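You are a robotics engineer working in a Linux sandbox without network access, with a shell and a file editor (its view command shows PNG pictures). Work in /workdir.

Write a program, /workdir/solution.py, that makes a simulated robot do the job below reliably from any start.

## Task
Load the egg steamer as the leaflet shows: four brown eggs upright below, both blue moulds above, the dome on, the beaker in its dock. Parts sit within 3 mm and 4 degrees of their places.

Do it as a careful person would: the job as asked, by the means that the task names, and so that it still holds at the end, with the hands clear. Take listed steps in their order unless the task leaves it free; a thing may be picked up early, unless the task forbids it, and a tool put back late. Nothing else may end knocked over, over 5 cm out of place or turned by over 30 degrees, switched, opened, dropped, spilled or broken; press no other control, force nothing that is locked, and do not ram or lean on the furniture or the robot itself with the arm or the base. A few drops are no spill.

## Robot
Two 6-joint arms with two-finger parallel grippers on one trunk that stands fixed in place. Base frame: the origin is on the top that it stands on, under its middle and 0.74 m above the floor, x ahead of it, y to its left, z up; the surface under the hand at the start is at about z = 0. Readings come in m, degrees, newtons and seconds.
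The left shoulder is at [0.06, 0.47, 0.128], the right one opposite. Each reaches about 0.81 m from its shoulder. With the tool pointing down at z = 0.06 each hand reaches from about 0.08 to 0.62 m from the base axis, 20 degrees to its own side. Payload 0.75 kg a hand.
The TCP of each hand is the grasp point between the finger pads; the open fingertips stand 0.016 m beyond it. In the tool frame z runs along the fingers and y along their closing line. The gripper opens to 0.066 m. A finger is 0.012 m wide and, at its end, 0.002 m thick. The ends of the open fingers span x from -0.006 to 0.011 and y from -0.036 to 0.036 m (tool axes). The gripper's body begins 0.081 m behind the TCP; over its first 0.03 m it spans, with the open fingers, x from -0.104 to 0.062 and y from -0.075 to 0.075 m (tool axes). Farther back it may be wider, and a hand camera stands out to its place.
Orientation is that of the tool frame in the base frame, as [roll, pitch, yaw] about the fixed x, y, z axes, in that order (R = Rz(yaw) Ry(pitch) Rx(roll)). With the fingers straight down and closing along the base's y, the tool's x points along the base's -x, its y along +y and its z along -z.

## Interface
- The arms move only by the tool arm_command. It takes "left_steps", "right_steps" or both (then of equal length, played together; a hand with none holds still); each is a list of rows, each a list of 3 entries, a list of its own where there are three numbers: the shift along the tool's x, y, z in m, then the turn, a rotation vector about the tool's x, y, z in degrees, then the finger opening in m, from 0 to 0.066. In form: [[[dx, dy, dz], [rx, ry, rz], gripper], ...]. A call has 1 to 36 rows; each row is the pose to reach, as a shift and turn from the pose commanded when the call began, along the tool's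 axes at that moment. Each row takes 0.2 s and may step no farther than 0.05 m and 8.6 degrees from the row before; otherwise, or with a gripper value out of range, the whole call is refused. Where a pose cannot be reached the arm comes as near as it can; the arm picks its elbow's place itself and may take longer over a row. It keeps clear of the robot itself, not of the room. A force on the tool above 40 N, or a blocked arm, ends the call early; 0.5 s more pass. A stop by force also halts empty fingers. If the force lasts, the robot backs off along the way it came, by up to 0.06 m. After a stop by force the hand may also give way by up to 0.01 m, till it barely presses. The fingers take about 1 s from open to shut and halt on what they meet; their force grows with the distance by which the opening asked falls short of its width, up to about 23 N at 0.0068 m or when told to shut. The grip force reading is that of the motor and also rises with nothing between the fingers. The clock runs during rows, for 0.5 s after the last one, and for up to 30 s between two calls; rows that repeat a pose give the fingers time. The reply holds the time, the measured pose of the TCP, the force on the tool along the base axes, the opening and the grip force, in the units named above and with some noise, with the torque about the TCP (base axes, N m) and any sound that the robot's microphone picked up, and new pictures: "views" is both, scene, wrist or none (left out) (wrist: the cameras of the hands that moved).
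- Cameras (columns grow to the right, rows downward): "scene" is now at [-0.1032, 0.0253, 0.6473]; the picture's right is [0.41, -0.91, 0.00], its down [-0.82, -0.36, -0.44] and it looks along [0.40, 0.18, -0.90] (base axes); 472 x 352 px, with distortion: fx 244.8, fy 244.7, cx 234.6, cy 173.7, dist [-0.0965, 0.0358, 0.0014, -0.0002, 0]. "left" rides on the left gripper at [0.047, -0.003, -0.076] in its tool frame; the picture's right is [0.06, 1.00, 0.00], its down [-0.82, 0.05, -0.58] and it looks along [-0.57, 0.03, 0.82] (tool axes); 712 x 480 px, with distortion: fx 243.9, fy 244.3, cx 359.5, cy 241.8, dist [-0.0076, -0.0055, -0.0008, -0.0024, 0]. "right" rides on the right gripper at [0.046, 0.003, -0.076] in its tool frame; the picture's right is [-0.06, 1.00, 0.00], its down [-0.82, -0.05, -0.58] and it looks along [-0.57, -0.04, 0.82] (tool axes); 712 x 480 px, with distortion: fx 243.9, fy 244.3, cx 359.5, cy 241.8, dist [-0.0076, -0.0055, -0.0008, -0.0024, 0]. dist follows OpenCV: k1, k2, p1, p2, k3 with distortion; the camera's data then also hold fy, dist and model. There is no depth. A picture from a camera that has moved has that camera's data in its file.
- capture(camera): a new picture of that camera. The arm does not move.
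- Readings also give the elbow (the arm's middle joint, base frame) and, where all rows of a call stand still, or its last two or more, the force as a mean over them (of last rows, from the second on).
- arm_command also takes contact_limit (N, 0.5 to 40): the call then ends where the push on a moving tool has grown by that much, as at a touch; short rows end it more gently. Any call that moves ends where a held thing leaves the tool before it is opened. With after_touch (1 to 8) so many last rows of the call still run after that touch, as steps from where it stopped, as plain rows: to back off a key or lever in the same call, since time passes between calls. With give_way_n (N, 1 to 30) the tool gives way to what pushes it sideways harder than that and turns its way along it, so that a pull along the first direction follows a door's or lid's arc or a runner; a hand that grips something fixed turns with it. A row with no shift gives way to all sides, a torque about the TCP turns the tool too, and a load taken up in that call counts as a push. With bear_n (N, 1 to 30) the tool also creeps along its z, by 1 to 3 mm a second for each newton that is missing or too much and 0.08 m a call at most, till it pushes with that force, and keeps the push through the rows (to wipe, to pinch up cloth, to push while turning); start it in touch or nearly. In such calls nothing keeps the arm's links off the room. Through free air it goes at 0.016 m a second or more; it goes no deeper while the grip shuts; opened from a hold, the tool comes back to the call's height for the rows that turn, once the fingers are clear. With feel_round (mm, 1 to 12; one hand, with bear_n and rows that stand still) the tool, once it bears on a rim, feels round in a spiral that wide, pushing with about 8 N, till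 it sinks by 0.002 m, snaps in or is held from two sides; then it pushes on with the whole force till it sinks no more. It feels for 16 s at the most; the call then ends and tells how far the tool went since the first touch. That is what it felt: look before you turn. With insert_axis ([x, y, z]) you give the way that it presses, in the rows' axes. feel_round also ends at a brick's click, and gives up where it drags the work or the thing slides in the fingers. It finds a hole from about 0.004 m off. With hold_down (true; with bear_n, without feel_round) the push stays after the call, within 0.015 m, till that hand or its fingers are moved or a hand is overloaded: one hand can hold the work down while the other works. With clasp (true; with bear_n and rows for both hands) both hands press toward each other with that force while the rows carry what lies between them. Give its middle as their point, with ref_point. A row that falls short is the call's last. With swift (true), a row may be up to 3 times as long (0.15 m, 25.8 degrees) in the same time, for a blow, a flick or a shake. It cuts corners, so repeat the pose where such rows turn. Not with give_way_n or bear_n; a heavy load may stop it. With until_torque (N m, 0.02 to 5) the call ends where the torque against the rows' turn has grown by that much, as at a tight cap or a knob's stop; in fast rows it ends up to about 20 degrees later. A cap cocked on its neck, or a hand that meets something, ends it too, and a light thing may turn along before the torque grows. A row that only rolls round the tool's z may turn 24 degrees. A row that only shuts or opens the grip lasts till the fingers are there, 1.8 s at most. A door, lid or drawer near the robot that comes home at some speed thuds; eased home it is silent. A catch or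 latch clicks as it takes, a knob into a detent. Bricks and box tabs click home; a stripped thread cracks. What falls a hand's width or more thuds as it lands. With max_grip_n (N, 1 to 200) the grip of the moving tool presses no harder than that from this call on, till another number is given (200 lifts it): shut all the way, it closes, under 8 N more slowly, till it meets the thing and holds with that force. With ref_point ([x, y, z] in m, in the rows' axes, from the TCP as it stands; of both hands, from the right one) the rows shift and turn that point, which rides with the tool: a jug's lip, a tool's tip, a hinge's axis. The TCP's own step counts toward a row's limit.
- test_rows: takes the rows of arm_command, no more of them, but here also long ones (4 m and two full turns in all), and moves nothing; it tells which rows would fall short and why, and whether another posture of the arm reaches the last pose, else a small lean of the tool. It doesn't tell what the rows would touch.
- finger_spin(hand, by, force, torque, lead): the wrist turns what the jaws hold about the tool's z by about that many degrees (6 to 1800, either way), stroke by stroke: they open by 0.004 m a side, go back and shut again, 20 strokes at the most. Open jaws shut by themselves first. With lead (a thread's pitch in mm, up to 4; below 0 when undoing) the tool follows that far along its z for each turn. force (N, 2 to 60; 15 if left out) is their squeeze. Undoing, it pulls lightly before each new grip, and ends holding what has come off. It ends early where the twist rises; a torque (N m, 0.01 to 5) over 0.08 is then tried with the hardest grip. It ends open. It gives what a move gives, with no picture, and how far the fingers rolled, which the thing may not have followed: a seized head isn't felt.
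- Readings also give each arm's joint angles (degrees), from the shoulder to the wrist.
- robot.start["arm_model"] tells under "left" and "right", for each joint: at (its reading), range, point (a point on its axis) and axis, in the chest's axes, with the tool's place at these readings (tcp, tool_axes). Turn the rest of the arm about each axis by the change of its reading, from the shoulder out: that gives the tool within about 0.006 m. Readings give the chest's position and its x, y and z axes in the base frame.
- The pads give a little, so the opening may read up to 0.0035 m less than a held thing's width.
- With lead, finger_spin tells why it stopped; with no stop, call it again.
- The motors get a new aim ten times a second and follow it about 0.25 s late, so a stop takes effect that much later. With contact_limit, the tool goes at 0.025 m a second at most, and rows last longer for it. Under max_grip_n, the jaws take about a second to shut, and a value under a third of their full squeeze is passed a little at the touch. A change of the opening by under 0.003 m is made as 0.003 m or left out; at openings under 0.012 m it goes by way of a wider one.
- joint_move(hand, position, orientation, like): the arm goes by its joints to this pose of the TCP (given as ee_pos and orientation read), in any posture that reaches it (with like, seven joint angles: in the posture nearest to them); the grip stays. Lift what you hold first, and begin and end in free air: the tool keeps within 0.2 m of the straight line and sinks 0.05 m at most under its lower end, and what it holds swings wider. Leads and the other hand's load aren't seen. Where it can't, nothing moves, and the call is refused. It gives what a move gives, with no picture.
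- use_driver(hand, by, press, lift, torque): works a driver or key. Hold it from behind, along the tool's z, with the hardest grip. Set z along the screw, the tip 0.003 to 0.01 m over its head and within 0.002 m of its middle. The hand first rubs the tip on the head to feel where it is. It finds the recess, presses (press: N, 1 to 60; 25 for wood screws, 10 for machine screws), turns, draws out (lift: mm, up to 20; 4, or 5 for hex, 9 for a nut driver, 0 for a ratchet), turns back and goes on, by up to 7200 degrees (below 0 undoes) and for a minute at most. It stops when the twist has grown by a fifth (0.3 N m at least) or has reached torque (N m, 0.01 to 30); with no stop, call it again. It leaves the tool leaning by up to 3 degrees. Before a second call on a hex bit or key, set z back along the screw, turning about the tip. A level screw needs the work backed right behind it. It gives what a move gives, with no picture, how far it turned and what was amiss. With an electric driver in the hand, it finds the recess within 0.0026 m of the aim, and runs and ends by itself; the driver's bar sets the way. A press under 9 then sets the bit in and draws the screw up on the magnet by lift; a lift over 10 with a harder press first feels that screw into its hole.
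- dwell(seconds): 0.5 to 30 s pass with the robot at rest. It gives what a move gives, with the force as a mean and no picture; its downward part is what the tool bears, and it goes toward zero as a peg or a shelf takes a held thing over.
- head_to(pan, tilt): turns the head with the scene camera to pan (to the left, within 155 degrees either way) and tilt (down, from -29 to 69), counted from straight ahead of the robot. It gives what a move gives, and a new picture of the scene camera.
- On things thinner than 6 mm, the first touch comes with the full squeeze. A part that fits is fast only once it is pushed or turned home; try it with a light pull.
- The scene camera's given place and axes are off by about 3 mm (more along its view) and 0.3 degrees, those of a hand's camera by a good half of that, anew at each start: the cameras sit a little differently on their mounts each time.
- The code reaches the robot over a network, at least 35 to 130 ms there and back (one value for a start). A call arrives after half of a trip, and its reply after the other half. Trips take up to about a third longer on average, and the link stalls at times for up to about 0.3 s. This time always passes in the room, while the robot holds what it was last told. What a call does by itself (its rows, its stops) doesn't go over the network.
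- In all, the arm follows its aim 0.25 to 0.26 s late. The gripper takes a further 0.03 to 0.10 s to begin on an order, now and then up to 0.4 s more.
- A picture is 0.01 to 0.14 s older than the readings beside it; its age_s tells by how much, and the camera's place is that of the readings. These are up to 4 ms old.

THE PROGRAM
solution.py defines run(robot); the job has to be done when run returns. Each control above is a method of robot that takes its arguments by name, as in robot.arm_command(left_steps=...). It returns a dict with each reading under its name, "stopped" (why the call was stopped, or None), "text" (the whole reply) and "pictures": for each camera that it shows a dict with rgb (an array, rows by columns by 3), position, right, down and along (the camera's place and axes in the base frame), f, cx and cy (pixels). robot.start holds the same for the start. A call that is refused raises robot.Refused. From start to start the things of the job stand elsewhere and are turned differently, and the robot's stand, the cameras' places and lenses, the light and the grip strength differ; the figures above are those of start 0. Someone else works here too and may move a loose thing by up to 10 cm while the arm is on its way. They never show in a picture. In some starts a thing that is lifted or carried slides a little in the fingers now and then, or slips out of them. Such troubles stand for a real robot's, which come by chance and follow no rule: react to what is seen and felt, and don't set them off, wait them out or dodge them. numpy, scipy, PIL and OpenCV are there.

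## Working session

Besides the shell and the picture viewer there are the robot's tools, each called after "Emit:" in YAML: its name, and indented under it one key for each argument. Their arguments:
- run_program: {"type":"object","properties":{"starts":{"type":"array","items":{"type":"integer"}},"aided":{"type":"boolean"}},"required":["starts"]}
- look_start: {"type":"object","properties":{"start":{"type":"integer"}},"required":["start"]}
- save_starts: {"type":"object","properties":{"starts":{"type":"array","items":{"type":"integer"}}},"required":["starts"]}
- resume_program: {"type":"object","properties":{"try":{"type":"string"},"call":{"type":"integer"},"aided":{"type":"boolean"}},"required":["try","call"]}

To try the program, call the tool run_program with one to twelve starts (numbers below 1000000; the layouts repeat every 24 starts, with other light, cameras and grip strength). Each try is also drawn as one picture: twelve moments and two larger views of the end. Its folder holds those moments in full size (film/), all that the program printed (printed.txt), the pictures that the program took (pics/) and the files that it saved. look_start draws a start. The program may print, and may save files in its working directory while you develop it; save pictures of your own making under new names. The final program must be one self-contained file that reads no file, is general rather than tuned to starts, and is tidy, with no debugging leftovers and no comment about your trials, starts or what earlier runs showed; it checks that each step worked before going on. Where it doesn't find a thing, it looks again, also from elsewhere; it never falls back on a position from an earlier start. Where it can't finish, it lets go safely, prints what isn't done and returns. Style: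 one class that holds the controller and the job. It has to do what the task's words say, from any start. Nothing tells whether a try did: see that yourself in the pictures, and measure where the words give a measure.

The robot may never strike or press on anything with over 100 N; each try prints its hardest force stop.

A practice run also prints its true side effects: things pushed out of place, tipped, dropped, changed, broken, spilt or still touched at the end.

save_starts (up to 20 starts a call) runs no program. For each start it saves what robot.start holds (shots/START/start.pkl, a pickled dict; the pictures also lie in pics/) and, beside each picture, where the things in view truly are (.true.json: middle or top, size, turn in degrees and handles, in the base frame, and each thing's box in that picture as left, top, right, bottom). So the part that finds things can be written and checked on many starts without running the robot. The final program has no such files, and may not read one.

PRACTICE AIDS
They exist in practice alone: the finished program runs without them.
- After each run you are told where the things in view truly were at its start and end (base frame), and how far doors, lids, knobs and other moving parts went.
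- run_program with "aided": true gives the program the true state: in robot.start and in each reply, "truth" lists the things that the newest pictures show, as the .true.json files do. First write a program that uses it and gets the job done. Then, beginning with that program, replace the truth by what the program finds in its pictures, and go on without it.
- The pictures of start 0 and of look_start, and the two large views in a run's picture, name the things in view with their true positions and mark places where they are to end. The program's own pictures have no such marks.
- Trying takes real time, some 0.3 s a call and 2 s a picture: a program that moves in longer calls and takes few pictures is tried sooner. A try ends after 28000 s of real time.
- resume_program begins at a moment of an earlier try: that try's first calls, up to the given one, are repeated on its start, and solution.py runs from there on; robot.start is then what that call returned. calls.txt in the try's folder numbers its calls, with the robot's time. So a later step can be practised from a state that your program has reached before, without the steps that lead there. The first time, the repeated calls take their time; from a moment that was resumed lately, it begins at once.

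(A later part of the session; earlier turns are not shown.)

```bash
cd /workdir && head -c 29000 dev/src/p4_job.py
```

```text
# ---------------------------------------------------------------------------- the job's figures

# Errors of an arm: joint offsets, sag for each N m, the camera's mount; then their deviations.
OFFSET, SAG, MOUNT, ARM_ERRORS = slice(0, 6), slice(6, 12), slice(12, 18), 18
ARM_DOUBT = np.r_[np.array([1.2, 1.2, 1.2, 2, 2, 2, 0.01, 0.1, 0.15, 0.6, 0.6, 0.6]) * DEG,
                  np.full(3, 1.3 * MM), np.full(3, 0.2 * DEG)]
SCENE = slice(2 * ARM_ERRORS, 2 * ARM_ERRORS + 6)
SCENE_DOUBT = np.r_[3 * MM, 3 * MM, 5 * MM, np.full(3, 0.35 * DEG)]

# How far the joints' aims lead their readings: for each N m of weight, for friction, and for friction with each N m.
LAG = np.array([[0, 0.1, 0.1, 0.3, 0.3, 0.3], [0.16, 0.28, 0.18, 0.17, 0.19, 0.13], [0, 0.04, 0.04, 0.04, 0.04, 0]]) * DEG
LAG_DOUBT = np.r_[np.zeros(6), 0.35 * LAG.ravel()]

ROW_SHIFT, ROW_TURN = 0.035, 7 * DEG
WIDE_OPEN, LEAST_OPEN = 0.066, 0.0122
GOOD_MATCH, POOR_MATCH = 0.6, 0.4
LANDMARKS = ("base", "rack", "tier", "holder")
TRIES = 8
RELAY_EFFORT, DROP_EFFORT = 4.5, 0.05 / MM
TOUCH, PRESS = 2.2 * MM, 2.5 * MM
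ASIDE = np.array([(0, 0), (0, 0), (1, 1), (-1, -1), (1, -1), (-1, 1)]) * 1.1 * MM

# What is looked for, in this order: how many there are, and the least score that counts as a find.
SOUGHT = {"leaflet": (1, 0.25), "base": (1, 0.38), "holder": (1, 0.25), "rack": (1, 0.27), "dome": (1, 0.42),
          "tier": (1, 0.3), "pan": (1, 0.36), "egg": (4, 0.45), "mould": (2, 0.35), "beaker": (1, 0.2)}


def easiest(ways):
    return min(ways, key=lambda way: way.effort)


def grip(height, depth, width, slack, force, pitches, tilt=2.5):
    """How a part is held: at what height, how far beyond the TCP, its width there, the slack of the open fingers,
    the squeeze (N) and the hand's pitches. The limits are those of its misfit in the seat."""
    return Record(point=np.array([0, 0, height * MM]), depth=depth * MM, width=width * MM, slack=slack * MM, force=force,
                  release=(width + slack / 3) * MM, pitches=np.array(pitches) * DEG,
                  limits=np.array([3.2 * MM, 2.8 * MM, tilt * DEG, 3.5 * DEG]))


GRIPS = {
    "pan": grip(14, 11, 2.7, 16, 200, (0,)),
    "rack": grip(43, 5, 16, 20, 200, (0, 10, 20, 30, -10, -20)),
    "egg": grip(28, 7, 43, 19, 8, (0, 12, 24, 36, -12, -24), tilt=6),
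    "tier": grip(78, 4, 13, 20, 200, (0, 10, 20, 30, 40, -10)),
    "mould": grip(27, 6, 48, 17, 6, (0, 12, 24, 36, -12, -24), tilt=3.5),
    "dome": grip(59, 7, 28, 20, 200, (0, 10, 20, 30, -10, -20)),
    "beaker": grip(54, 9, 35.5, 20, 8, (0, 10, 20, 30, 40, 50, -10, -20, -30, -40), tilt=4),
}


def step(kind, host, places, height, entry, drops=(0,)):
    """A part goes to one of these places on its host, which guides it from the entry's height on.

    Where the hand has no room to follow it all the way down, it slides the last bit, one of the drops, by itself.
    """
    return Record(kind=kind, host=host, seats=frame([(x * MM, y * MM, height * MM) for x, y in places]),
                  entry=entry * MM, drops=np.array(drops) * MM)


STEPS = [step("pan", "base", [(0, 0)], 29, 22, drops=[16]), step("rack", "base", [(0, 0)], 51, 10),
         step("egg", "rack", RACK_HOLES, -11.4, 8), step("tier", "base", [(0, 0)], 54, 7),
         step("mould", "tier", TIER_RINGS, 59, 5), step("dome", "tier", [(0, 0)], 59, 7),
         step("beaker", "base", [DOCK], 3, 26, drops=[0, 8, 16])]


# ---------------------------------------------------------------------------- controller and job

class SteamerLoader:
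    """A step that goes wrong raises RuntimeError; the job then looks round and tries it afresh."""

    def __init__(self, robot):
        self.robot = robot
        self.errors = np.zeros(SCENE.stop)
        self.doubt = np.diag(np.r_[ARM_DOUBT, ARM_DOUBT, SCENE_DOUBT] ** 2)
        self.things = []
        self.overview = None
        self.arms = [self.new_arm(name, index) for index, name in enumerate(("left", "right"))]
        self.note(robot.start)
        for arm in self.arms:
            self.forget_aim(arm)
            arm.mount = inverse(arm.read_pose) @ camera_as_read(robot.start["pictures"][arm.name])
        for kind, (count, _) in SOUGHT.items():
            for _ in range(count):
                self.add_thing(kind)

    def new_arm(self, name, index):
        links = links_of(self.robot.start["arm_model"][name], np.array(self.robot.start["chest position"]))
        return Record(name=name, links=links, slot=slice(index * ARM_ERRORS, (index + 1) * ARM_ERRORS), joints=None,
                      held=None, calibrated=False, opening=WIDE_OPEN, squeeze=200, lag=LAG, lag_doubt=np.diag(LAG_DOUBT ** 2),
                      rest=frame(links.shoulder * [0, 1, 0] + (0.25, 0, 0.27)) @ pointing(0))

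    # ------------------------------------------------------------------------ what is known

    def note(self, reply):
        """Take in the readings of a reply. The farther a joint turns, the less its old offset holds."""
        for arm in self.arms:
            if arm.name + "_ee_pos" in reply:
                rotation = Rotation.from_euler("xyz", reply[arm.name + "_orientation"], degrees=True).as_matrix()
                arm.read_pose = frame(reply[arm.name + "_ee_pos"], rotation)
                arm.gap = reply[arm.name + "_finger_gap"]
                joints = joints_for(arm.links, arm.read_pose)
                if arm.joints is not None:
                    index = np.arange(6) + arm.slot.start
                    self.doubt[index, index] += (0.1 * DEG) ** 2 * abs(joints - arm.joints)
                arm.joints = joints
        return reply

    def load(self, arm):
        return arm.held.model.mass if arm.held else 0.0

    def tool_pose(self, arm, joints=None, errors=None):
        """Where the tool truly is at these readings."""
        joints = arm.joints if joints is None else joints
        errors = (self.errors if errors is None else errors)[..., arm.slot]
        torques = weight_torques(arm.links, joints, self.load(arm))
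        return chain(arm.links, joints + errors[..., OFFSET] + errors[..., SAG] * torques).tool

    def readings_for(self, arm, poses):
        """The joint readings at which the tool truly has these poses."""
        aims = poses
        for _ in range(3):
            aims = aims @ inverse(self.tool_pose(arm, joints_for(arm.links, aims))) @ poses
        return joints_for(arm.links, aims)

    def camera_pose(self, view, errors=None):
        errors = self.errors if errors is None else errors
        if view.arm is None:
            return view.as_read @ pose_of(errors[..., SCENE])
        return self.tool_pose(view.arm, view.joints, errors) @ view.arm.mount @ pose_of(errors[..., view.arm.slot][..., MOUNT])

    def place_of(self, thing, errors=None):
        return self.tool_pose(thing.holder, errors=errors) @ thing.pose if thing.holder else thing.pose

    def of_kind(self, kind):
        return [thing for thing in self.things if thing.kind == kind and not thing.lost]

    def add_thing(self, kind):
        slot = slice(len(self.doubt), len(self.doubt) + 6)
        self.doubt = np.pad(self.doubt, (0, 6))
        self.things.append(Record(kind=kind, model=SHAPES[kind], slot=slot, pose=frame((9, 9, 0)), holder=None, seat=None,
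                                  lost=True, fresh=True, doubtful=False, misfits=0))

    def riders(self, thing):
        """The parts that go along when this thing is moved."""
        return [other for other in self.things if thing.kind == "base" and other.seat is not None]

    def lose(self, thing):
        """A seated part counts as lost together with the base, and is found again with it."""
        if thing.seat is not None:
            thing = next(other for other in self.things if other.kind == "base")
        for other in [thing] + self.riders(thing):
            other.lost = True

    def assume(self, thing, pose, doubt):
        """Forget what was known of a thing's pose and begin again from this one."""
        thing.pose, thing.lost = pose, False
        self.doubt[thing.slot] = self.doubt[:, thing.slot] = 0
        self.doubt[thing.slot, thing.slot] = doubt

    # ------------------------------------------------------------------------ looking

    def look(self, arm=None):
        """A new view from a hand's camera or the scene camera, with the robot's own bodies masked."""
        name = arm.name if arm else "scene"
        picture = self.robot.capture(camera=name)["pictures"][name]
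        view = view_of(picture)
        view.arm, view.as_read = arm, camera_as_read(picture)
        if arm:
            view.joints = arm.joints = joints_for(arm.links, view.as_read @ inverse(arm.mount))
        into_camera = inverse(self.camera_pose(view))
        for other in self.arms:
            bodies = [moved(self.tool_pose(other), points) for points in hand_bodies(other.gap)]
            if other is arm:
                bodies = bodies[:2]
            else:
                limbs = chain(other.links, other.joints)
                cube = grid((-0.03, 0.03), (-0.03, 0.03), (-0.03, 0.03))
                bodies += [np.vstack([limbs.elbow + cube, end + cube]) for end in (limbs.wrist, other.links.shoulder)]
            mask_bodies(view, [moved(into_camera, points) for points in bodies], 7 if arm else 2)
        return view

    def blockers(self, thing, pose, eye):
        """The other things that may stand between an eye and a thing at this pose."""
        found = []
        for other in self.things:
            if other is not thing and not other.lost:
                place = self.place_of(other)
                sight, offset = eye - pose[:3, 3], place[:3, 3] - pose[:3, 3]
                aside = length(offset - np.clip(offset @ sight / (sight @ sight), 0, 1) * sight)
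                if aside < thing.model.radius + other.model.radius + other.model.height:
                    found.append((inverse(place) @ pose, other.model.blocks))
        return found + [(inverse(other.pose) @ thing.pose, other.model.blocks) for other in self.riders(thing) if other.lost]

    def relation(self, view, thing):
        """A thing's pose in the camera's frame, and how it changes with all that the filter keeps."""
        errors = self.errors + NUDGE * np.vstack([np.zeros(len(self.errors)), np.eye(len(self.errors))])
        poses = inverse(self.camera_pose(view, errors)) @ self.place_of(thing, errors)
        slopes = np.zeros((6, len(self.doubt)))
        slopes[:, :len(self.errors)] = twist_of(inverse(poses[0]) @ poses[1:]).T / NUDGE
        slopes[:, thing.slot] = np.eye(6)
        return poses[0], slopes

    def fit(self, view, thing, slack=0.0):
        """Fit a thing to a view, allowing for the filter's doubt and this much more."""
        guess, slopes = self.relation(view, thing)
        camera, place = self.camera_pose(view), self.place_of(thing)
        doubt = slopes @ self.doubt @ slopes.T + fit_bias(view, thing.model, guess) + slack
        sway = np.sqrt(np.trace(doubt[:3, :3]) + np.trace(doubt[3:, 3:]) * thing.model.radius ** 2)
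        wide = sway * view.focal[0] / length(guess[:3, 3]) > 2.5
        fit = best_fit(view, thing.model, guess, doubt, self.blockers(thing, place, camera[:3, 3]), wide)
        if fit:
            fit.slack = slack
        return fit

    def absorb(self, view, thing, fit):
        """Update the filter with a fit."""
        self.doubt[thing.slot, thing.slot] += fit.slack
        noise = np.eye(len(fit.pulls)) + fit.slopes @ fit_bias(view, thing.model, fit.pose) @ fit.slopes.T
        errors, poses = self.errors, [other.pose for other in self.things]
        change = np.zeros(len(self.doubt))
        for _ in range(2):
            guess, slopes = self.relation(view, thing)
            slopes = fit.slopes @ slopes
            surprise = fit.pulls - fit.slopes @ twist_of(inverse(fit.pose) @ guess) + slopes @ change
            gain = np.linalg.solve(slopes @ self.doubt @ slopes.T + noise, slopes @ self.doubt).T
            change = gain @ surprise
            self.errors = errors + change[:len(errors)]
            for other, pose in zip(self.things, poses):
                other.pose = pose @ pose_of(change[other.slot])
        kept = np.eye(len(self.doubt)) - gain @ slopes
        self.doubt = kept @ self.doubt @ kept.T + gain @ noise @ gain.T

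    def measure(self, view, thing, slack=None):
        """True if the thing shows where it was expected or within the slack, False if not, None if it is hidden."""
        fit = self.fit(view, thing)
        if fit is None or fit.count < 20:
            return None
        if slack is not None and (fit.match < GOOD_MATCH or fit.strain > 12):
            wider = self.fit(view, thing, slack)
            if wider and wider.count >= 20 and wider.match - 0.004 * wider.strain > fit.match - 0.004 * fit.strain + 0.08:
                fit = wider
        if fit.match < POOR_MATCH or fit.strain > 60:
            return False
        self.absorb(view, thing, fit)
        return True

    def settle_turn(self, view, thing):
        """From afar a thing's quarter turns look alike. Pick the right one in a view from close by."""
        pose, matches = thing.pose, []
        quarters = spin(np.arange(0, max(thing.model.period - DEG, DEG), np.pi / 2))
        for quarter in quarters:
            thing.pose = pose @ quarter
            fit = self.fit(view, thing, self.slack_of(thing))
            matches.append(fit.match * fit.count ** 0.3 if fit else 0.0)
        thing.pose, thing.fresh = pose, False
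        if np.argmax(matches):
            self.assume(thing, pose @ quarters[np.argmax(matches)], spread(5, 6, 0.1, 0.1))

    def slack_of(self, thing):
        """How a thing may have shifted since it was last seen: in the fingers, or on what it stands on."""
        if thing.holder:
            return seen_from(thing.pose, np.diag(np.r_[4 * MM, 1 * MM, 5 * MM, 3 * DEG, 8 * DEG, 3 * DEG] ** 2))
        upright = frame(thing.pose[:3, 3])
        return seen_from(inverse(upright) @ thing.pose, spread(8, 7, 0.01, 0.01))

    def study(self, arm, *subjects):
        """Look with a hand's camera and measure the subjects and the large things near by. Tells how each subject did."""
        view = self.look(arm)
        eye = self.camera_pose(view)[:3, 3]
        for thing in self.things:
            if (thing.kind in LANDMARKS and not (thing.lost or thing.fresh) and length(self.place_of(thing)[:3, 3] - eye) < 0.35
                    and not any(thing is subject for subject in subjects)):
                self.measure(view, thing)
        for thing in subjects:
            if thing.fresh:
                self.settle_turn(view, thing)
        return [self.measure(view, thing, self.slack_of(thing)) for thing in subjects]

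    def vacant(self, spots, thing, room=0.008):
        """Whether these spots on the table have so much room from all other things."""
        free = block_distances(MAST[:1], spots[:, None])[:, 0] > room - 0.008
        for other in self.things:
            if other is not thing and not other.lost and not other.holder:
                if (other.kind, thing.kind) != ("holder", "egg") or not thing.lost:
                    free &= block_distances(other.model.blocks, moved(inverse(other.pose), spots)[:, None]).min(-1) > room
        return free

    def candidates(self, view, thing):
        """Poses on the table at which a view may show the thing, each with a score."""
        camera = self.camera_pose(view)
        spacing = 0.005 if thing.model.radius < 0.05 else 0.01
        spots = grid(np.arange(-0.04, 0.68, spacing), np.arange(-0.36, 0.78, spacing), [0])
        if thing.kind == "leaflet":
            spots = spots[(spots[:, X] > 0.4) & (spots[:, Y] > -0.1)]
        doubt = spread(5, 6 if thing.model.period else 0.3, 0.5, 0.3)
        for pose in colour_candidates(view, camera, thing.model, spots[self.vacant(spots, thing)], 3):
            fit = best_fit(view, thing.model, inverse(camera) @ pose, doubt, self.blockers(thing, pose, camera[:3, 3]), True)
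            if fit and fit.count >= 20 and self.vacant((camera @ fit.pose)[None, :3, 3], thing):
                pose = camera @ fit.pose
                score = fit.match * colour_scores(view, camera, thing.model, pose)
                yield score, frame(pose[:3, 3] * [1, 1, 0], about(Z, heading(pose)))

    def search(self, view, thing):
        """Look for a thing all over the table. Near its last place less is asked of a find, as parts may cover it."""
        last = thing.pose
        finds = [(score * (1.6 if length(pose[:2, 3] - last[:2, 3]) < 0.12 else 1), pose) for score, pose in self.candidates(view, thing)]
        score, pose = max(finds, key=lambda find: find[0], default=(0, None))
        if score > SOUGHT[thing.kind][1]:
            self.assume(thing, pose, spread(5, 6 if thing.model.period else 0.1, 0.1, 0.1))
            thing.fresh = True
            for rider in self.riders(thing):
                self.assume(rider, pose @ inverse(last) @ rider.pose, spread(5, 6, 1, 0.5))

    def review(self, view):
        """Check the loose things against a view, and search it for those that are lost."""
        loose = [thing for thing in self.things if not thing.holder and thing.seat is None]
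        for thing in loose:
            if not thing.lost and thing.kind != "leaflet" and self.measure(view, thing) is False:
                self.lose(thing)
        for thing in loose:
            if thing.lost:
                self.search(view, thing)

    def look_round(self):
        """Review the table; while something is missing, again with the arms aside and then through the hands' cameras."""
        def lookouts():
            yield None
            for arm in self.arms:
                self.park(arm)
            yield None
            for arm in self.arms:
                for x, share in ((0.3, 0.6), (0.17, 0.35), (0.15, 1.1), (0.42, 0.9)):
                    if not arm.held:
                        self.travel(arm, frame((x, share * arm.links.shoulder[Y], 0.25)) @ pointing(0))
                        yield arm
                self.park(arm)

        for arm in lookouts():
            view = self.look(arm)
            self.overview = self.overview if arm else view
            self.review(view)
            if not any(thing.lost for thing in self.things):
                return

    def bare_spots(self, thing):
        """Upright poses, well apart, at which the last overview shows room to set a thing down."""
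        view, room = self.overview, thing.model.radius + 0.012
        camera = self.camera_pose(view)
        spots = grid(np.arange(0.06, 0.5, 0.01), np.arange(-0.15, 0.65, 0.01), [0])
        for other in self.arms:
            spots = spots[length(spots[:, :2] - other.links.shoulder[:2]) > 0.12 + room]
        spots = spots[self.vacant(spots, thing, room)]
        pixels = project(view, moved(inverse(camera) @ frame(spots), np.vstack([ring(disc(r / MM), 0) for r in (room / 2, room)]) * MM))
        plain = (colour_maps(view, camera)["table"][cells(view, pixels)] > 0.3) | ~in_sight(view, pixels)
        spots = spots[plain.mean(-1) > 0.9]
        ranks = sum(self.vacant(spots, thing, room + more).astype(float) for more in (0.01, 0.02, 0.03))
        chosen = []
        while len(spots) and ranks.max() >= 0:
            chosen.append(spots[ranks.argmax()])
            ranks[length(spots - chosen[-1]) < 0.06] = -1
        return list(frame(np.reshape(chosen, (-1, 3)), about(Z, heading(self.place_of(thing)))))

    # ------------------------------------------------------------------------ room to move

    def reachable(self, arm, poses):
        joints = joints_for(arm.links, poses)
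        span = length(poses[..., :3, 3] - arm.links.hand * poses[..., :3, Z] - arm.links.shoulder)
        within = (joints > arm.links.limits[:, 0] + 7 * DEG) & (joints < arm.links.limits[:, 1] - 7 * DEG)
        return within.all(-1) & (span < REACH + MM) & (joints[..., 4] > 14 * DEG) & (abs(joints[..., 3]) < 100 * DEG)

    def clearance(self, arm, poses, gap, apart=(), cargo=False):
        """The least room round the hand, the arm and, with cargo, the held thing at each of these tool poses."""
        points, extra = hand_points(gap)
        if cargo and arm.held:
            skin = moved(arm.held.pose, arm.held.model.skin)
            points, extra = np.vstack([points, skin]), np.r_[extra, np.zeros(len(skin))]
        limbs = chain(arm.links, joints_for(arm.links, poses))
        forearm = limbs.wrist[:, None] + np.linspace(0, 1, 9)[:, None] * (limbs.elbow - limbs.wrist)[:, None]
        points, extra = np.concatenate([moved(poses, points), forearm], 1), np.r_[extra, np.full(9, 0.04)]
        obstacles = [(np.eye(4), MAST)] + [(frame(other.links.shoulder * [1, 1, 0]), TURRET) for other in self.arms]
        obstacles += [(thing.pose, thing.model.blocks) for thing in self.things
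                      if not thing.lost and not thing.holder and not any(thing is other for other in apart)]
        room = np.minimum(points[..., Z], 0.05 + extra)
        for pose, blocks in obstacles:
            local = moved(inverse(pose), points)
            low = np.r_[(blocks[:, :2] - blocks[:, 2:4]).min(0), blocks[:, 5].min()] - 0.09
            high = np.r_[(blocks[:, :2] + blocks[:, 2:4]).max(0), blocks[:, 6].max()] + 0.09
            near = (length(np.maximum(np.maximum(low - local, local - high) + 0.09, 0)) < room)
            room[near] = np.minimum(room[near], distance_from(blocks, local[near]))
        return (room - extra).min(-1)

    def effort(self, arm, poses, gap, apart=(), rise=0.03):
        """How awkward it is to work at each of these tool poses and to come down to it; infinite if it can't be done."""
        flat = poses.reshape(-1, 4, 4)
        efforts = np.full(len(flat), np.inf)
        able = self.reachable(arm, flat) & self.reachable(arm, raised(flat, rise)) & (flat[:, Z, Z] < -0.45)
        if able.any():
            room = np.minimum(self.clearance(arm, flat[able], gap, apart), self.clearance(arm, raised(flat[able], rise), gap, apart))
            joints = joints_for(arm.links, flat[able])
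            span = length(chain(arm.links, joints).wrist - arm.links.shoulder)
            efforts[able] = (np.where(room > 1.5 * MM, 2 * np.maximum(1 - room / 0.012, 0) ** 2, np.inf)
                             + np.maximum(span - 0.54, 0) / 0.04 + np.maximum(30 * DEG - joints[:, 4], 0) / (15 * DEG)
                             + 0.15 * joints[:, 5] ** 2 + 0.5 * joints[:, 3] ** 2)
        return efforts.reshape(poses.shape[:-2])

    def paths(self, arm, start, goal):
        """Ways from one tool pose to another: up, across and down, the lowest and most direct first."""
        swing = heading(goal @ inverse(start))
        rest = twist_of(inverse(spin(swing) @ start) @ goal) * [0, 0, 0, 1, 1, 1]
        sideways = unit(np.cross((0, 0, 1), (goal - start)[:3, 3]))
        options = itertools.product((0, 0.02, 0.04, 0.07, 0.11, 0.16), (0, 0.04, -0.04, 0.09, -0.09, 0.16, -0.16), (True, False))
        for extra, bulge, level in sorted(options, key=lambda option: option[0] + 0.7 * abs(option[1])):
            heights = extra + (np.full(2, max(start[Z, 3], goal[Z, 3])) if level else np.r_[start[Z, 3], goal[Z, 3]])
            up, down = (upward(end, height - end[Z, 3]) for end, height in zip((start, goal), heights))
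            for turn in (swing, swing - np.sign(swing) * 2 * np.pi)[:1 + (abs(swing) > 45 * DEG)]:
                run = length(goal[:3, 3] - start[:3, 3]) + 2 * abs(bulge)
                shares = np.linspace(0, 1, 2 + int(max(run / 0.015, abs(turn) / (6 * DEG), length(rest) / (6 * DEG))))[:, None]
                across = spin(turn * shares[:, 0]) @ start @ pose_of(shares * rest)
                across[:, :3, 3] = ((1 - shares) * up[-1, :3, 3] + shares * down[-1, :3, 3]
                                    + 4 * shares * (1 - shares) * bulge * sideways)
                yield within_reach(arm.links, np.concatenate([up, across, down[::-1]]))

    def route(self, arm, goal):
        """A path to the goal with room all the way, or else the best one that is nowhere tighter than at its ends."""
        start = self.tool_pose(arm)
        gap = max(arm.gap, arm.opening)
        ends = self.clearance(arm, np.stack([start, goal]), gap, cargo=True)
        best = -0.02, None
        for path in self.paths(arm, start, goal):
            joints = joints_for(arm.links, path)
            margins = np.minimum(joints - arm.links.limits[:, 0], arm.links.limits[:, 1] - joints)
            if margins.min() < 2 * DEG or abs(np.diff(joints, axis=0)).max() > 35 * DEG:
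                continue
            from_ends = length(path[:, None, :3, 3] - [start[:3, 3], goal[:3, 3]])
            wanted = np.minimum((ends - 2 * MM + 0.25 * np.maximum(from_ends - 0.02, 0)).min(1), 0.02)
            for stride in (6, 1):
                room = self.clearance(arm, path[::stride], gap, cargo=True)
                shortfall = (room - wanted[::stride]).min()
                if shortfall <= best[0] or room.min() < min(ends.min() - 3 * MM, 5 * MM):
                    break
            else:
                best = shortfall, path
                if shortfall > 0:
                    break
        if best[1] is None:
            raise RuntimeError(f"no clear way for the {arm.name} hand")
        return best[1]

    # ------------------------------------------------------------------------ moving

    def lag_terms(self, arm, joints, side):
        """What the joints' lag grows with. Side is the way that each joint last turned, or 0."""
        torques = weight_torques(arm.links, joints, self.load(arm))
        return np.stack([-torques, side, side * abs(torques)])

    def forget_aim(self, arm):
        """The commanded pose isn't read, so it is guessed at the start and after a stop."""
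        arm.aim = chain(arm.links, arm.joints + (arm.lag * self.lag_terms(arm, arm.joints, np.zeros(6))).sum(0)).tool
        arm.lag_doubt[:6, :6] += seen_from(inverse(arm.aim), spread(4, 0.7))

    def learn_lag(self, arm, side):
        """Correct the commanded pose and the lag by how far the joints that turned ended behind their aims."""
        aims = joints_for(arm.links, NUDGES @ arm.aim)
        response = (aims[1:] - aims[0]).T / NUDGE
        terms = self.lag_terms(arm, arm.joints, side)
        scatter = seen_from(inverse(arm.aim), spread(0.6, 0.15))
        arm.lag_doubt[:6, :6] += 0.05 * scatter
        slopes = np.hstack([-response, *map(np.diag, terms)])
        noise = response @ scatter @ response.T + np.diag(np.where(side, 0.08 * DEG, 0.6 * DEG) ** 2)
        surprise = aims[0] - arm.joints - (arm.lag * terms).sum(0)
        if surprise @ np.linalg.solve(slopes @ arm.lag_doubt @ slopes.T + noise, surprise) > 40:
            arm.lag_doubt[:6, :6] += 100 * scatter
        gain = np.linalg.solve(slopes @ arm.lag_doubt @ slopes.T + noise, slopes @ arm.lag_doubt).T
        change = gain @ surprise
        arm.aim, arm.lag = pose_of(change[:6]) @ arm.aim, arm.lag + change[6:].reshape(LAG.shape)
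        arm.lag_doubt -= gain @ slopes @ arm.lag_doubt

    def command(self, arm, aims):
        """Send these commanded tool poses as rows."""
        for first in range(0, len(aims), 36):
            part = np.array(aims[first:first + 36])
            rows = [[twist[:3].tolist(), (twist[3:] / DEG).tolist(), arm.opening] for twist in twist_of(inverse(arm.aim) @ part)]
            reply = self.note(self.robot.arm_command(**{arm.name + "_steps": rows}, views="none", max_grip_n=arm.squeeze))
            arm.aim = part[-1]
            if reply["stopped"]:
                self.forget_aim(arm)
                raise RuntimeError(f"the {arm.name} arm was stopped: {reply['stopped']}")

    def follow(self, arm, path, pace=ROW_SHIFT, free=True):
        """Lead the tool along true poses, aiming ahead of the joints by their lag. In free air, learn that lag."""
        joints = np.vstack([arm.joints, self.readings_for(arm, np.array(path))])
        tools = chain(arm.links, joints).tool
        steps = twist_of(inverse(tools[:-1]) @ tools[1:])
        run = np.r_[0, np.cumsum(np.maximum(length(steps[:, :3]) / pace, length(steps[:, 3:]) / ROW_TURN) + 1e-6)]
        shares = np.linspace(0, 1, 2 + int(1.4 * run[-1]))[1:]
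        shares -= 0.4 * np.sin(2 * np.pi * shares) / (2 * np.pi)
        aims, reached, turned, side = [arm.aim], arm.joints, arm.joints, np.zeros(6)
        for here in np.stack([np.interp(shares * run[-1], run, column) for column in joints.T], -1):
            turning = abs(here - reached) > 0.06 * DEG
            turned = np.where(turning & (side * (here - reached) < 0), reached, turned)
            side, reached = np.where(turning, np.sign(here - reached), side), np.where(turning, here, reached)
            aim = chain(arm.links, here + (arm.lag * self.lag_terms(arm, here, side)).sum(0)).tool
            twist = twist_of(inverse(aims[-1]) @ aim)
            cou
```

```bash
cd /workdir && tail -c +28700 dev/src/p4_job.py; cat dev/src/p5_job.py
```

```text
 0), reached, turned)
            side, reached = np.where(turning, np.sign(here - reached), side), np.where(turning, here, reached)
            aim = chain(arm.links, here + (arm.lag * self.lag_terms(arm, here, side)).sum(0)).tool
            twist = twist_of(inverse(aims[-1]) @ aim)
            count = 1 + int(max(length(twist[:3]) / 0.048, length(twist[3:]) / (8.3 * DEG)))
            aims += list(aims[-1] @ pose_of(np.arange(1, count + 1)[:, None] / count * twist))
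        self.command(arm, aims[1:] + aims[-1:])
        if free:
            self.learn_lag(arm, side * (side * (arm.joints - turned) > 0.2 * DEG))

    def travel(self, arm, goal):
        self.follow(arm, self.route(arm, goal))

    def glide(self, arm, goal, pace=0.012, free=True):
        """Go straight to a pose near by."""
        start = self.tool_pose(arm)
        twist = twist_of(inverse(start) @ goal)
        self.follow(arm, start @ pose_of(np.linspace(0, 1, 2 + int(length(twist[:3]) / 0.01))[1:, None] * twist), pace, free)

    def settle(self, arm, goal, tolerance, point=np.eye(4)):
        """Go to a pose near by, and correct till a point that rides with the tool is within the tolerance sideways."""
        for _ in range(5):
            self.glide(arm, goal)
            miss = twist_of(inverse(goal @ point) @ self.tool_pose(arm) @ point)
            shift = (goal @ point)[:3, :3] @ miss[:3]
            if length(shift[:2]) < tolerance and abs(shift[Z]) < 2 * tolerance and length(miss[3:]) < tolerance / 0.07:
                return

    def touch_down(self, arm, goal):
        """Lower the tool to the goal in short stages, but stop at a touch. Tells how far above the goal it ended."""
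        while True:
            left = max(self.tool_pose(arm)[Z, 3] - goal[Z, 3] - 5.5 * MM, 0.0)
            left *= left > 1.5 * MM
            self.glide(arm, raised(goal, left), 0.004, free=False)
            short = self.tool_pose(arm)[Z, 3] - goal[Z, 3]
            if not left or short - left > TOUCH:
                return short

    def rise(self, arm, height):
        """Go straight up, as far as the arm reaches."""
        self.follow(arm, within_reach(arm.links, upward(self.tool_pose(arm), height)), 0.015)

    def set_fingers(self, arm, opening, squeeze=200):
        arm.opening, arm.squeeze = float(min(opening, WIDE_OPEN)), squeeze
        self.command(arm, [arm.aim] * 3)

    def park(self, arm):
        if length(self.tool_pose(arm)[:3, 3] - arm.rest[:3, 3]) > 0.05:
            self.travel(arm, arm.rest)

    # ------------------------------------------------------------------------ choosing

    def grasps(self, kind):
        """Tool poses in a part's frame from which it can be held, by pitch and by yaw."""
        hold = GRIPS[kind]
        if kind == "pan":
            walls = [frame(about(Z, side * np.pi / 2) @ (0, (PAN[1 - side % 2] * MM - hold.width / 2), hold.point[Z]))
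                     @ pointing(side * np.pi / 2 + flip) for side in range(4) for flip in (0, np.pi)]
            return np.array([walls]) @ frame((0, 0, -hold.depth))
        yaws = np.arange(0, 360, 15) * DEG
        return frame(hold.point) @ pointing(yaws, hold.pitches[:, None]) @ frame((0, 0, -hold.depth))

    def host_of(self, task):
        for thing in self.of_kind(task.host):
            return thing
        raise RuntimeError(f"the {task.host} isn't found")

    def goals(self, task):
        """Where a step's part may be let go: over which empty seat, how far above it, and that pose."""
        taken = [thing.seat for thing in self.of_kind(task.kind)]
        return [Record(seat=index, drop=drop, pose=raised(self.host_of(task).pose @ seat, drop))
                for index, seat in enumerate(task.seats) if index not in taken for drop in task.drops]

    def best_grasp(self, arm, thing, start, goals):
        """The effort of the easiest way for this hand to take a thing from a pose to one of the goals, and its grasp."""
        hold, grasps = GRIPS[thing.kind], self.grasps(thing.kind)
        picks = start @ grasps
        total = self.effort(arm, picks, hold.width + hold.slack, [thing]) + np.where(abs(picks[..., Z, Y]) < 0.25, 0, np.inf)
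        if np.isfinite(total).any():
            turns = spin(np.array([0, np.pi] if thing.model.period else [0]))[:, None, None]
            placing = np.min([self.effort(arm, goal.pose @ turns @ grasps, hold.release, [thing]) + DROP_EFFORT * goal.drop
                              for goal in goals], (0, 1))
            total += (placing if thing.model.period else placing.min(1, keepdims=True)) + 2.5 * hold.pitches[:, None] ** 2
        best = np.unravel_index(total.argmin(), total.shape)
        return Record(effort=total[best] + (not arm.calibrated), grasp=grasps[best], arm=arm, thing=thing)

    def direct_way(self, task, thing, start):
        return easiest(self.best_grasp(arm, thing, start, self.goals(task)) for arm in self.arms)

    def relay_spots(self, task, thing, arm):
        """The few spots within this arm's reach from which a thing is most easily taken on to its seat."""
        spots = [spot for spot in self.bare_spots(thing) if length(spot[:3, 3] - arm.links.shoulder) < REACH + 0.03]
        spots.sort(key=lambda spot: max(length(spot[:3, 3] - other.links.shoulder) for other in self.arms))
        ways = [Record(effort=self.direct_way(task, thing, spot).effort, pose=spot, drop=0.0) for spot in spots[:6]]
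        return sorted((way for way in ways if np.isfinite(way.effort)), key=lambda way: way.effort)

    def choose(self, task):
        """Which part to take next, with which hand and how: straight to its seat, or to a spot from which that can be done."""
        loose = [thing for thing in self.of_kind(task.kind) if thing.seat is None]
        if not loose:
            raise RuntimeError(f"no {task.kind} is found")
        ways = [self.direct_way(task, thing, thing.pose) for thing in loose]
        if easiest(ways).effort > RELAY_EFFORT:
            for thing, arm in itertools.product(loose, self.arms):
                if np.isfinite(self.best_grasp(arm, thing, thing.pose, [Record(pose=thing.pose, drop=0.0)]).effort):
                    for spot in self.relay_spots(task, thing, arm)[:3]:
                        ways.append(self.best_grasp(arm, thing, thing.pose, [spot]))
                        ways[-1].effort += spot.effort + RELAY_EFFORT / 2
        if np.isinf(easiest(ways).effort):
            raise RuntimeError(f"there is no way to bring the {task.kind} to its place")
        return easiest(ways)

    def best_placing(self, arm, pose):
        """The easiest way to bring the held thing to a pose: its turn about the upright, and the tool's pose."""
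        thing = arm.held
        turns = spin(np.array([0, np.pi]) if thing.model.period else np.arange(0, 360, 7.5) * DEG)
        tools = pose @ turns @ inverse(thing.pose)
        efforts = self.effort(arm, tools, GRIPS[thing.kind].release)
        return Record(effort=efforts.min(), turn=turns[efforts.argmin()], tool=tools[efforts.argmin()])

    def vantage(self, arm, thing, near):
        """A pose about the one given from which the hand's camera sees the thing well, if there is one."""
        view = self.blank_view(arm)
        steps = (-0.16, -0.1, -0.05, 0, 0.05, 0.1, 0.16)
        shifts = grid(steps, steps, (0.03, 0.06, 0.1))
        shifts = shifts[np.argsort(length(shifts))]
        poses = frame(shifts) @ near
        able = self.reachable(arm, poses)
        able[able] = self.clearance(arm, poses[able], arm.opening, cargo=True) > 0.015
        others = [other for other in self.things if other is not thing and not other.lost
                  and (other is arm.held or length(self.place_of(other)[:2, 3] - thing.pose[:2, 3]) < 0.15)]
        best = -np.inf, None
        for pose, shift in list(zip(poses[able], shifts[able]))[:70]:
            blockers = [(inverse(pose @ other.pose if other is arm.held else other.pose) @ thing.pose, other.model.blocks)
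                        for other in others]
            relative = inverse(pose @ arm.mount) @ thing.pose
            points, ways, _ = visible_edges(view, thing.model, relative, blockers)
            if len(points) >= 30:
                slopes = edge_normals(view, relative, points, ways)[2] * np.repeat([MM, DEG], 3)
                off_centre = 1 - unit(moved(relative, points).mean(0))[Z]
                score = np.linalg.slogdet(slopes.T @ slopes + np.eye(6))[1] - 12 * length(shift) - 16 * off_centre
                best = max(best, (score, pose), key=lambda entry: entry[0])
        return best[1]

    def blank_view(self, arm):
        """What a hand's camera would have in sight, for choosing where to look from."""
        view = view_of(self.robot.start["pictures"][arm.name])
        mask_bodies(view, [moved(inverse(arm.mount), points) for points in hand_bodies(arm.opening or arm.gap)[:2]], 12)
        return view

    # ------------------------------------------------------------------------ taking and putting

    def inspect(self, arm, thing, near):
        """Go where the hand's camera sees a thing well, and measure it; failing such a place, use the scene camera."""
        vantage = self.vantage(arm, thing, near)
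        if vantage is None:
            seen = self.measure(self.look(), thing)
        else:
            self.travel(arm, vantage)
            seen = self.study(arm, thing, *filter(None, [arm.held]))[0]
        if seen is False:
            self.lose(thing)
            raise RuntimeError(f"the {thing.kind} isn't where it was")

    def calibrate(self, arm):
        """See a large thing near by from three sides, which tells the errors of the arm's readings."""
        marks = [thing for thing in self.things if thing.kind in ("base", "holder") and not thing.lost]
        if marks:
            mark = min(marks, key=lambda thing: length(thing.pose[:3, 3] - arm.links.shoulder) - 0.15 * (thing.kind == "base"))
            for yaw, pitch in ((0, 0), (-70, -15), (50, -15)):
                offset = mark.pose[:3, 3] - arm.links.shoulder
                top = max(other.pose[Z, 3] + other.model.height for other in [mark] + self.riders(mark))
                spot = mark.pose[:3, 3] - unit(offset * [1, 1, 0]) * max(length(offset) - 0.45, 0) + (0, 0, max(top, 0.06) + 0.01)
                self.inspect(arm, mark, frame(spot) @ pointing(np.arctan2(offset[Y], offset[X]) + yaw * DEG, pitch * DEG))
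        arm.calibrated = True

    def holds(self, arm, thing):
        width = GRIPS[thing.kind].width
        return arm.opening == 0 and abs(arm.gap - width) < max(1.6 * MM, 0.2 * width)

    def take(self, arm, thing, grasp):
        hold = GRIPS[thing.kind]
        arm.opening, arm.squeeze = min(hold.width + hold.slack, WIDE_OPEN), 200
        self.inspect(arm, thing, raised(thing.pose @ grasp, 0.015))
        self.travel(arm, within_reach(arm.links, raised(thing.pose @ grasp, 0.04)[None])[0])
        if self.study(arm, thing) == [False]:
            self.lose(thing)
            raise RuntimeError(f"the {thing.kind} was moved")
        self.settle(arm, thing.pose @ grasp, 1.2 * MM)
        self.set_fingers(arm, 0, hold.force)
        if not self.holds(arm, thing):
            raise RuntimeError(f"the fingers shut to {arm.gap:.4f} m on the {thing.kind}")
        pose = inverse(self.tool_pose(arm)) @ thing.pose
        pose[Y, 3] -= (pose @ grasp)[Y, 3]
        thing.holder, thing.seat, thing.doubtful, arm.held = arm, None, False, thing
        self.assume(thing, pose, seen_from(pose, spread(1.5, 2)))
        self.rise(arm, 0.03)
        self.check_hold(arm)

    def check_hold(self, arm, host=None):
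        """See how the held thing sits in the fingers, and that its host is still in place."""
        thing = arm.held
        self.doubt[thing.slot, thing.slot] += seen_from(thing.pose, spread(0.7, 1))
        *there, held = self.study(arm, *filter(None, [host, thing]))
        if held is False or not self.holds(arm, thing):
            thing.doubtful = True
            raise RuntimeError(f"the {thing.kind} isn't in the fingers as it was")
        if there == [False]:
            self.inspect(arm, host, self.tool_pose(arm))
            raise RuntimeError(f"the {host.kind} was hard to see")

    def let_go(self, arm, drop=0.0):
        thing = arm.held
        self.set_fingers(arm, max(GRIPS[thing.kind].release, LEAST_OPEN))
        pose = raised(self.place_of(thing), -drop)
        thing.holder = arm.held = None
        self.assume(thing, pose, seen_from(frame((0, 0, -thing.model.height / 2)), spread(1.5, 2)))
        self.rise(arm, 0.045)
        arm.opening = WIDE_OPEN

    def misfit(self, thing, seat):
        """How far a thing is from sitting at this pose: sideways, in height, and in tilt and turn."""
        pose = inverse(seat) @ self.place_of(thing)
        shift = moved(pose, np.array([(0, 0, thing.model.height / 2)]))[0] - (0, 0, thing.model.height / 2)
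        turn = wrapped(heading(pose), thing.model.period) if thing.model.period else 0.0
        return np.array([length(shift[:2]), abs(shift[Z]), lean(pose), abs(turn)])

    def insert(self, arm, task, goal, placing):
        """Lower the held part into its seat. If it catches on the rim, lift it and try again a little aside."""
        thing, host = arm.held, self.host_of(task)

        def tool_at(height):
            seat = host.pose @ task.seats[goal.seat] @ placing.turn
            if not thing.model.period:
                seat = seat @ spin(heading(inverse(seat) @ placing.tool @ thing.pose))
            return raised(seat @ inverse(thing.pose), height)

        self.inspect(arm, host, tool_at(task.entry))
        self.travel(arm, tool_at(task.entry + 0.015))
        for aside in ASIDE:
            self.check_hold(arm, host)
            shift, press = frame(host.pose[:3, :2] @ aside), 0 if goal.drop else PRESS
            self.settle(arm, shift @ tool_at(task.entry + 3 * MM), 0.8 * MM, thing.pose)
            if self.touch_down(arm, shift @ tool_at(goal.drop - press)) < press + 3 * MM:
                self.check_hold(arm, host)
                if (self.misfit(thing, raised(host.pose @ task.seats[goal.seat], goal.drop)) < GRIPS[thing.kind].limits).all():
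                    return
            self.glide(arm, tool_at(task.entry + 0.012))
        thing.doubtful = True
        raise RuntimeError(f"the {thing.kind} doesn't go in")

    def put_in(self, arm, task, goal, placing):
        """A part that is off its seat after all is taken again, unless that has been done twice for a slight misfit."""
        thing, host = arm.held, self.host_of(task)
        self.insert(arm, task, goal, placing)
        self.let_go(arm, goal.drop)
        self.inspect(arm, thing, self.tool_pose(arm) @ frame((0, 0, 0.03)))
        if (self.misfit(thing, host.pose @ task.seats[goal.seat]) > GRIPS[thing.kind].limits * (1 + 0.5 * thing.misfits)).any():
            thing.misfits += 1
            raise RuntimeError(f"the {thing.kind} doesn't sit well")
        thing.seat = goal.seat

    def set_down(self, arm, spots):
        """Stand the held thing on the table, at the first of the spots that will do."""
        thing = arm.held
        placings = (self.best_placing(arm, spot) for spot in spots)
        placing = next((placing for placing in placings if placing.effort < RELAY_EFFORT), None)
        if placing is None:
            raise RuntimeError(f"there is no room to set the {thing.kind} down")
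        self.travel(arm, raised(placing.tool, 0.025))
        spot = placing.tool @ thing.pose
        self.study(arm, thing)
        self.settle(arm, raised(spot @ inverse(thing.pose), 0.02 if thing.doubtful else 0.005), 1.5 * MM)
        self.touch_down(arm, raised(spot @ inverse(thing.pose), -0.02 if thing.doubtful else -PRESS))
        self.let_go(arm)
        self.assume(thing, spot, spread(4, 5, 0.1, 0.1))

    def spots_near(self, arm):
        return sorted(self.bare_spots(arm.held), key=lambda spot: length(spot[:3, 3] - self.tool_pose(arm)[:3, 3]))

    def deliver(self, arm, task):
        """Put the held part in, or else where it can be taken better."""
        thing = arm.held
        goal, placing = min(((goal, self.best_placing(arm, goal.pose)) for goal in self.goals(task)),
                            key=lambda option: option[1].effort + DROP_EFFORT * option[0].drop)
        if thing.doubtful:
            self.set_down(arm, self.spots_near(arm))
        elif np.isfinite(placing.effort):
            self.put_in(arm, task, goal, placing)
        else:
            self.set_down(arm, [spot.pose for spot in self.relay_spots(task, thing, arm)] + self.spots_near(arm))

    # ------------------------------------------------------------------------ the job

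    def steps_left(self):
        return [task for task in STEPS
                if sum(thing.kind == task.kind and thing.seat is not None for thing in self.things) < len(task.seats)]

    def work_on(self, task):
        """Bring one part of a step nearer to its seat."""
        self.look_round()
        if not any(arm.held for arm in self.arms):
            way = self.choose(task)
            for arm in self.arms:
                if arm is not way.arm:
                    self.park(arm)
            if not way.arm.calibrated:
                self.calibrate(way.arm)
                way = self.choose(task)
            self.take(way.arm, way.thing, way.grasp)
        self.deliver(next(arm for arm in self.arms if arm.held), task)

    def back_off(self):
        """After a trouble: note what has left the fingers, open empty hands, and lift low hands clear."""
        for arm in self.arms:
            thing = arm.held
            if thing and not self.holds(arm, thing):
                thing.pose, thing.lost = self.place_of(thing), True
                thing.holder = arm.held = None
            if not arm.held and arm.opening == 0:
                self.set_fingers(arm, arm.gap + 0.014)
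            if self.clearance(arm, self.tool_pose(arm)[None], arm.gap, cargo=True)[0] < 0.02:
                self.rise(arm, 0.045)

    def attempt(self, action, *arguments):
        try:
            action(*arguments)
            return True
        except (RuntimeError, self.robot.Refused) as trouble:
            print(f"Trouble: {trouble}")
            return False

    def clear_view(self):
        for arm in reversed(self.arms):
            if self.tool_pose(arm)[Z, 3] < arm.rest[Z, 3] - 0.01:
                self.rise(arm, arm.rest[Z, 3] - self.tool_pose(arm)[Z, 3])
            self.park(arm)

    def finish(self, arm):
        if arm.held:
            self.set_down(arm, self.spots_near(arm))
        self.park(arm)

    def run(self):
        self.attempt(self.clear_view)
        tries, seated = 0, 0
        while self.steps_left() and tries < TRIES:
            if not self.attempt(self.work_on, self.steps_left()[0]):
                self.attempt(self.back_off)
            count = sum(thing.seat is not None for thing in self.things)
            tries, seated = 0 if count > seated else tries + 1, max(count, seated)
        for arm in self.arms:
            self.attempt(self.finish, arm)
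        left = [task.kind for task in self.steps_left()]
        print(f"Not done: {', '.join(left)}." if left else "The steamer is loaded.")


def run(robot):
    SteamerLoader(robot).run()
```

```bash
cd /workdir && cat dev/devlog.py; cat tools/ev.py tools/zm.py; ls runs
```

```text
# ======================================================================= DEV LOGGING (not in the final program)
import pickle, traceback, time
np.set_printoptions(precision=1, suppress=True, linewidth=200)
LOG, EVENTS = [], []
TRACE = None
U6 = np.repeat([MM, DEG], 3)


class Tap:
    def __init__(s, robot):
        s.robot, s.start, s.t, s.Refused = robot, robot.start, 0, robot.Refused
        s.keep('start', {}, robot.start)

    def keep(s, name, kw, r):
        s.t = r.get('t', s.t)
        LOG.append((name, kw, {**r, 'pictures': {c: {k: v for k, v in p.items() if k != 'rgb'} for c, p in r.get('pictures', {}).items()}}))

    def __getattr__(s, name):
        def call(**kw):
            r = getattr(s.robot, name)(**kw)
            s.keep(name, kw, r)
            return r
        return call


class Dev(SteamerLoader):
    def say(s, *a):
        print(f'[{len(LOG) - 1} t{s.robot.t:.0f}]', *a, file=TRACE, flush=True)

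    def fit(s, view, thing, *a, **k):
        f = super().fit(view, thing, *a, **k)
        s.fits.append(f)
        return f

    def absorb(s, view, thing, fit):
        EVENTS.append(dict(ev='fit', call=len(LOG) - 1, arm=view.arm and view.arm.name, joints=view.arm and view.joints, kind=thing.kind, slot=thing.slot.start, held=bool(thing.holder),
                           load=s.load(view.arm) if view.arm else 0, fit=fit, seat=thing.seat, guess=s.relation(view, thing)[0], place=s.place_of(thing), errors=s.errors.copy(),
                           others=[(o.kind, s.place_of(o)) for o in s.things if o is not thing and not o.lost], camera=s.camera_pose(view), gap=view.arm and view.arm.gap))
        super().absorb(view, thing, fit)

    def measure(s, view, thing, *a, **k):
        s.fits = []
        guess = s.relation(view, thing)[0]
        r = super().measure(view, thing, *a, **k)
        fs = [f for f in s.fits if f]
        EVENTS.append(dict(ev='measure', call=len(LOG) - 1, arm=view.arm and view.arm.name, kind=thing.kind, result=r, guess=guess, fits=fs, gap=view.arm and view.arm.gap,
                           others=[(o.kind, inverse(s.camera_pose(view)) @ s.place_of(o)) for o in s.things if o is not thing and not o.lost]))
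        if fs and (view.arm or not r) or a and a[0] is not None:
            s.say('   see', view.arm.name[0] if view.arm else 'S', thing.kind + '*' * bool(thing.holder), r, *[f'n{f.count} m{f.match:.2f} s{f.strain:.0f}' for f in fs],
                  twist_of(inverse(guess) @ fs[-1].pose) / U6 if fs else '')
        return r

    def candidates(s, view, thing, *a, **k):
        s.cands = list(super().candidates(view, thing, *a, **k))
        return s.cands

    def search(s, view, thing, *a, **k):
        super().search(view, thing, *a, **k)
        s.say('search', view.arm.name[0] if view.arm else 'S', thing.kind, not thing.lost, thing.pose[:3, 3] * 1e3, round(heading(thing.pose) / DEG), [round(float(x), 2) for x in sorted((x[0] for x in s.cands), reverse=True)[:3]])

    def misfit(s, thing, seat):
        r = super().misfit(thing, seat)
        d = twist_of(inverse(seat) @ s.place_of(thing) @ spin(-heading(inverse(seat) @ s.place_of(thing))))
        s.say('MISFIT', thing.kind + '*' * bool(thing.holder), r / [MM, MM, DEG, DEG], d[:5] / U6[:5])
        return r

    def touch_down(s, arm, goal):
        r = super().touch_down(arm, goal)
        s.say('TOUCH', round(r / MM, 1))
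        return r

    def attempt(s, action, *a):
        def traced(*a):
            try:
                action(*a)
            except Exception as e:
                s.say('TROUBLE', e)
                raise
        return super().attempt(traced, *a)

    def choose(s, task):
        t = time.process_time()
        w = super().choose(task)
        s.say('CHOOSE', task.kind, w.arm.name, round(w.effort, 2), 'cpu', round(time.process_time() - t, 1))
        return w

    def follow(s, arm, path, *a, **k):
        before = arm.joints, arm.aim, arm.lag.copy()
        try:
            super().follow(arm, path, *a, **k)
        finally:
            T = s.tool_pose(arm)
            EVENTS.append(dict(ev='move', call=len(LOG) - 1, arm=arm.name, before=before, joints=arm.joints, aim=arm.aim, goal=path[-1], got=T, load=s.load(arm), a=a, k=k,
                               want=s.readings_for(arm, path[-1])))
            s.say('  move', arm.name[0], path[-1][:3, 3] * 1e3, 'miss', (T[:3, 3] - path[-1][:3, 3]) * 1e3, twist_of(T @ inverse(path[-1]))[3:] / DEG, 'F', LOG[-1][2].get(arm.name + '_force'))

    def set_fingers(s, arm, *a, **k):
        super().set_fingers(arm, *a, **k)
        s.say('  fingers', a, 'gap', arm.gap, LOG[-1][2][arm.name + '_finger_force'])

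    def take(s, arm, thing, grasp, *a, **k):
        T = thing.pose @ grasp
        s.say('TAKE', arm.name, thing.kind, thing.pose[:3, 3] * 1e3, 'joints', joints_for(arm.links, T) / DEG, 'lean', round(180 - lean(T) / DEG))
        return super().take(arm, thing, grasp, *a, **k)

    def put_in(s, arm, task, index, placing):
        s.say('PUT', arm.name, arm.held.kind, index.seat, index.drop, 'effort', round(placing.effort, 2), 'joints', joints_for(arm.links, placing.tool) / DEG)
        return super().put_in(arm, task, index, placing)

    def set_down(s, arm, spots):
        s.say('SETDOWN', arm.name, arm.held.kind, len(spots))
        return super().set_down(arm, spots)


def run(robot):
    global TRACE
    TRACE = open('trace.txt', 'w')
    job = Dev(Tap(robot))
    t0 = time.process_time()
    try:
        job.run()
    except Exception:
        print(traceback.format_exc())
    for arm in job.arms:
        job.say(arm.name, 'errors', np.round(job.errors[arm.slot][:6] / DEG, 2).tolist(), np.round(job.errors[arm.slot][6:12] / DEG, 2).tolist(), job.errors[arm.slot][12:18] / U6, np.round(arm.lag / DEG, 2).tolist())
    print('cpu', time.process_time() - t0, 'calls', len(LOG), 'pictures', sum(n == 'capture' for n, _, _ in LOG))
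    pickle.dump((LOG, EVENTS), open('log.pkl', 'wb'))
"""ev.py RUN call[:kind|full] ... -> v/a.png"""
from dv import *
import glob,sol,os;sys.modules['solution']=sol
def load(run):
    d=glob.glob(f'/workdir/runs/{run}*')[0];LOG,EV=pickle.load(open(d+'/log.pkl','rb'))
    files=sorted(f for f in glob.glob(d+'/pics/*.png') if not os.path.basename(f).startswith('000_'))
    caps=[i for i,(n,kw,r) in enumerate(LOG) if i and r['pictures']]
    assert len(files)==len(caps),(len(files),len(caps))
    return Record(d=d,LOG=LOG,EV=EV,pic=dict(zip(caps,files)))
def get_view(R,call):
    n,kw,r=R.LOG[call];cam,p=next(iter(r['pictures'].items()))
    v=view_of({**p,'rgb':cv2.imread(R.pic[call])[:,:,::-1].copy()});v.as_read=camera_as_read(p)
    if cam!='scene':
        r=next(x[2] for x in R.LOG[call::-1] if cam+'_ee_pos' in x[2])
        T=frame(r[cam+'_ee_pos'],Rotation.from_euler('xyz',r[cam+'_orientation'],degrees=True).as_matrix())
        mask_bodies(v,[moved(inverse(v.as_read)@T,b) for b in hand_bodies(r[cam+'_finger_gap'])[:2]],7)
    return v
def blk(e,pose): return [(inverse(P)@pose,SHAPES[k].solids) for k,P in e['others'] if len(SHAPES[k].solids)]
if __name__=='__main__':
    R=load(sys.argv[1]);ims=[];W=int(os.environ.get('W',620))
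    for a in sys.argv[2:]:
        call,kind=(a.split(':')+[''])[:2];call=int(call);v=get_view(R,call);items=[]
        for e in R.EV:
            if e['ev']=='measure' and e['call']==call and kind in('',e['kind']):
                P=e['fits'][-1].pose if e['fits'] else e['guess'];items.append((e['kind'],P,blk(e,P)))
        im=overlay(v,items,3,'auto' if kind and items else None);s=min(W/im.shape[1],W*.75/im.shape[0]);im=cv2.resize(im,None,fx=s,fy=s,interpolation=cv2.INTER_AREA)
        cv2.putText(im,a,(3,14),0,.5,(0,255,255),1);ims.append(im)
    cv2.imwrite('/workdir/v/a.png',montage(ims,min(len(ims),1280//W)))
"""zm.py RUN scale call:x0,y0,x1,y1 ... gamma-lifted crops"""
from ev import *
R=load(sys.argv[1]);sc=float(sys.argv[2]);ims=[]
for a in sys.argv[3:]:
    c,b=a.split(':');x0,y0,x1,y1=map(int,b.split(','));im=cv2.imread(R.pic[int(c)])[y0:y1,x0:x1]
    im=(255*(im/255)**float(os.environ.get('G',.7))).astype(np.uint8);im=cv2.resize(im,None,fx=sc,fy=sc,interpolation=cv2.INTER_CUBIC);cv2.putText(im,a,(3,14),0,.5,(0,255,255),1);ims.append(im)
cv2.imwrite('/workdir/v/a.png',montage(ims,max(1,min(len(ims),1300//max(i.shape[1] for i in ims)))))
002_start1
004_start0
005_start0
006_start1
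007_start0
007_start5
008_start0
008_start5
009_start0
010_start0
011_start0
012_start0
013_start0
014_start0
```

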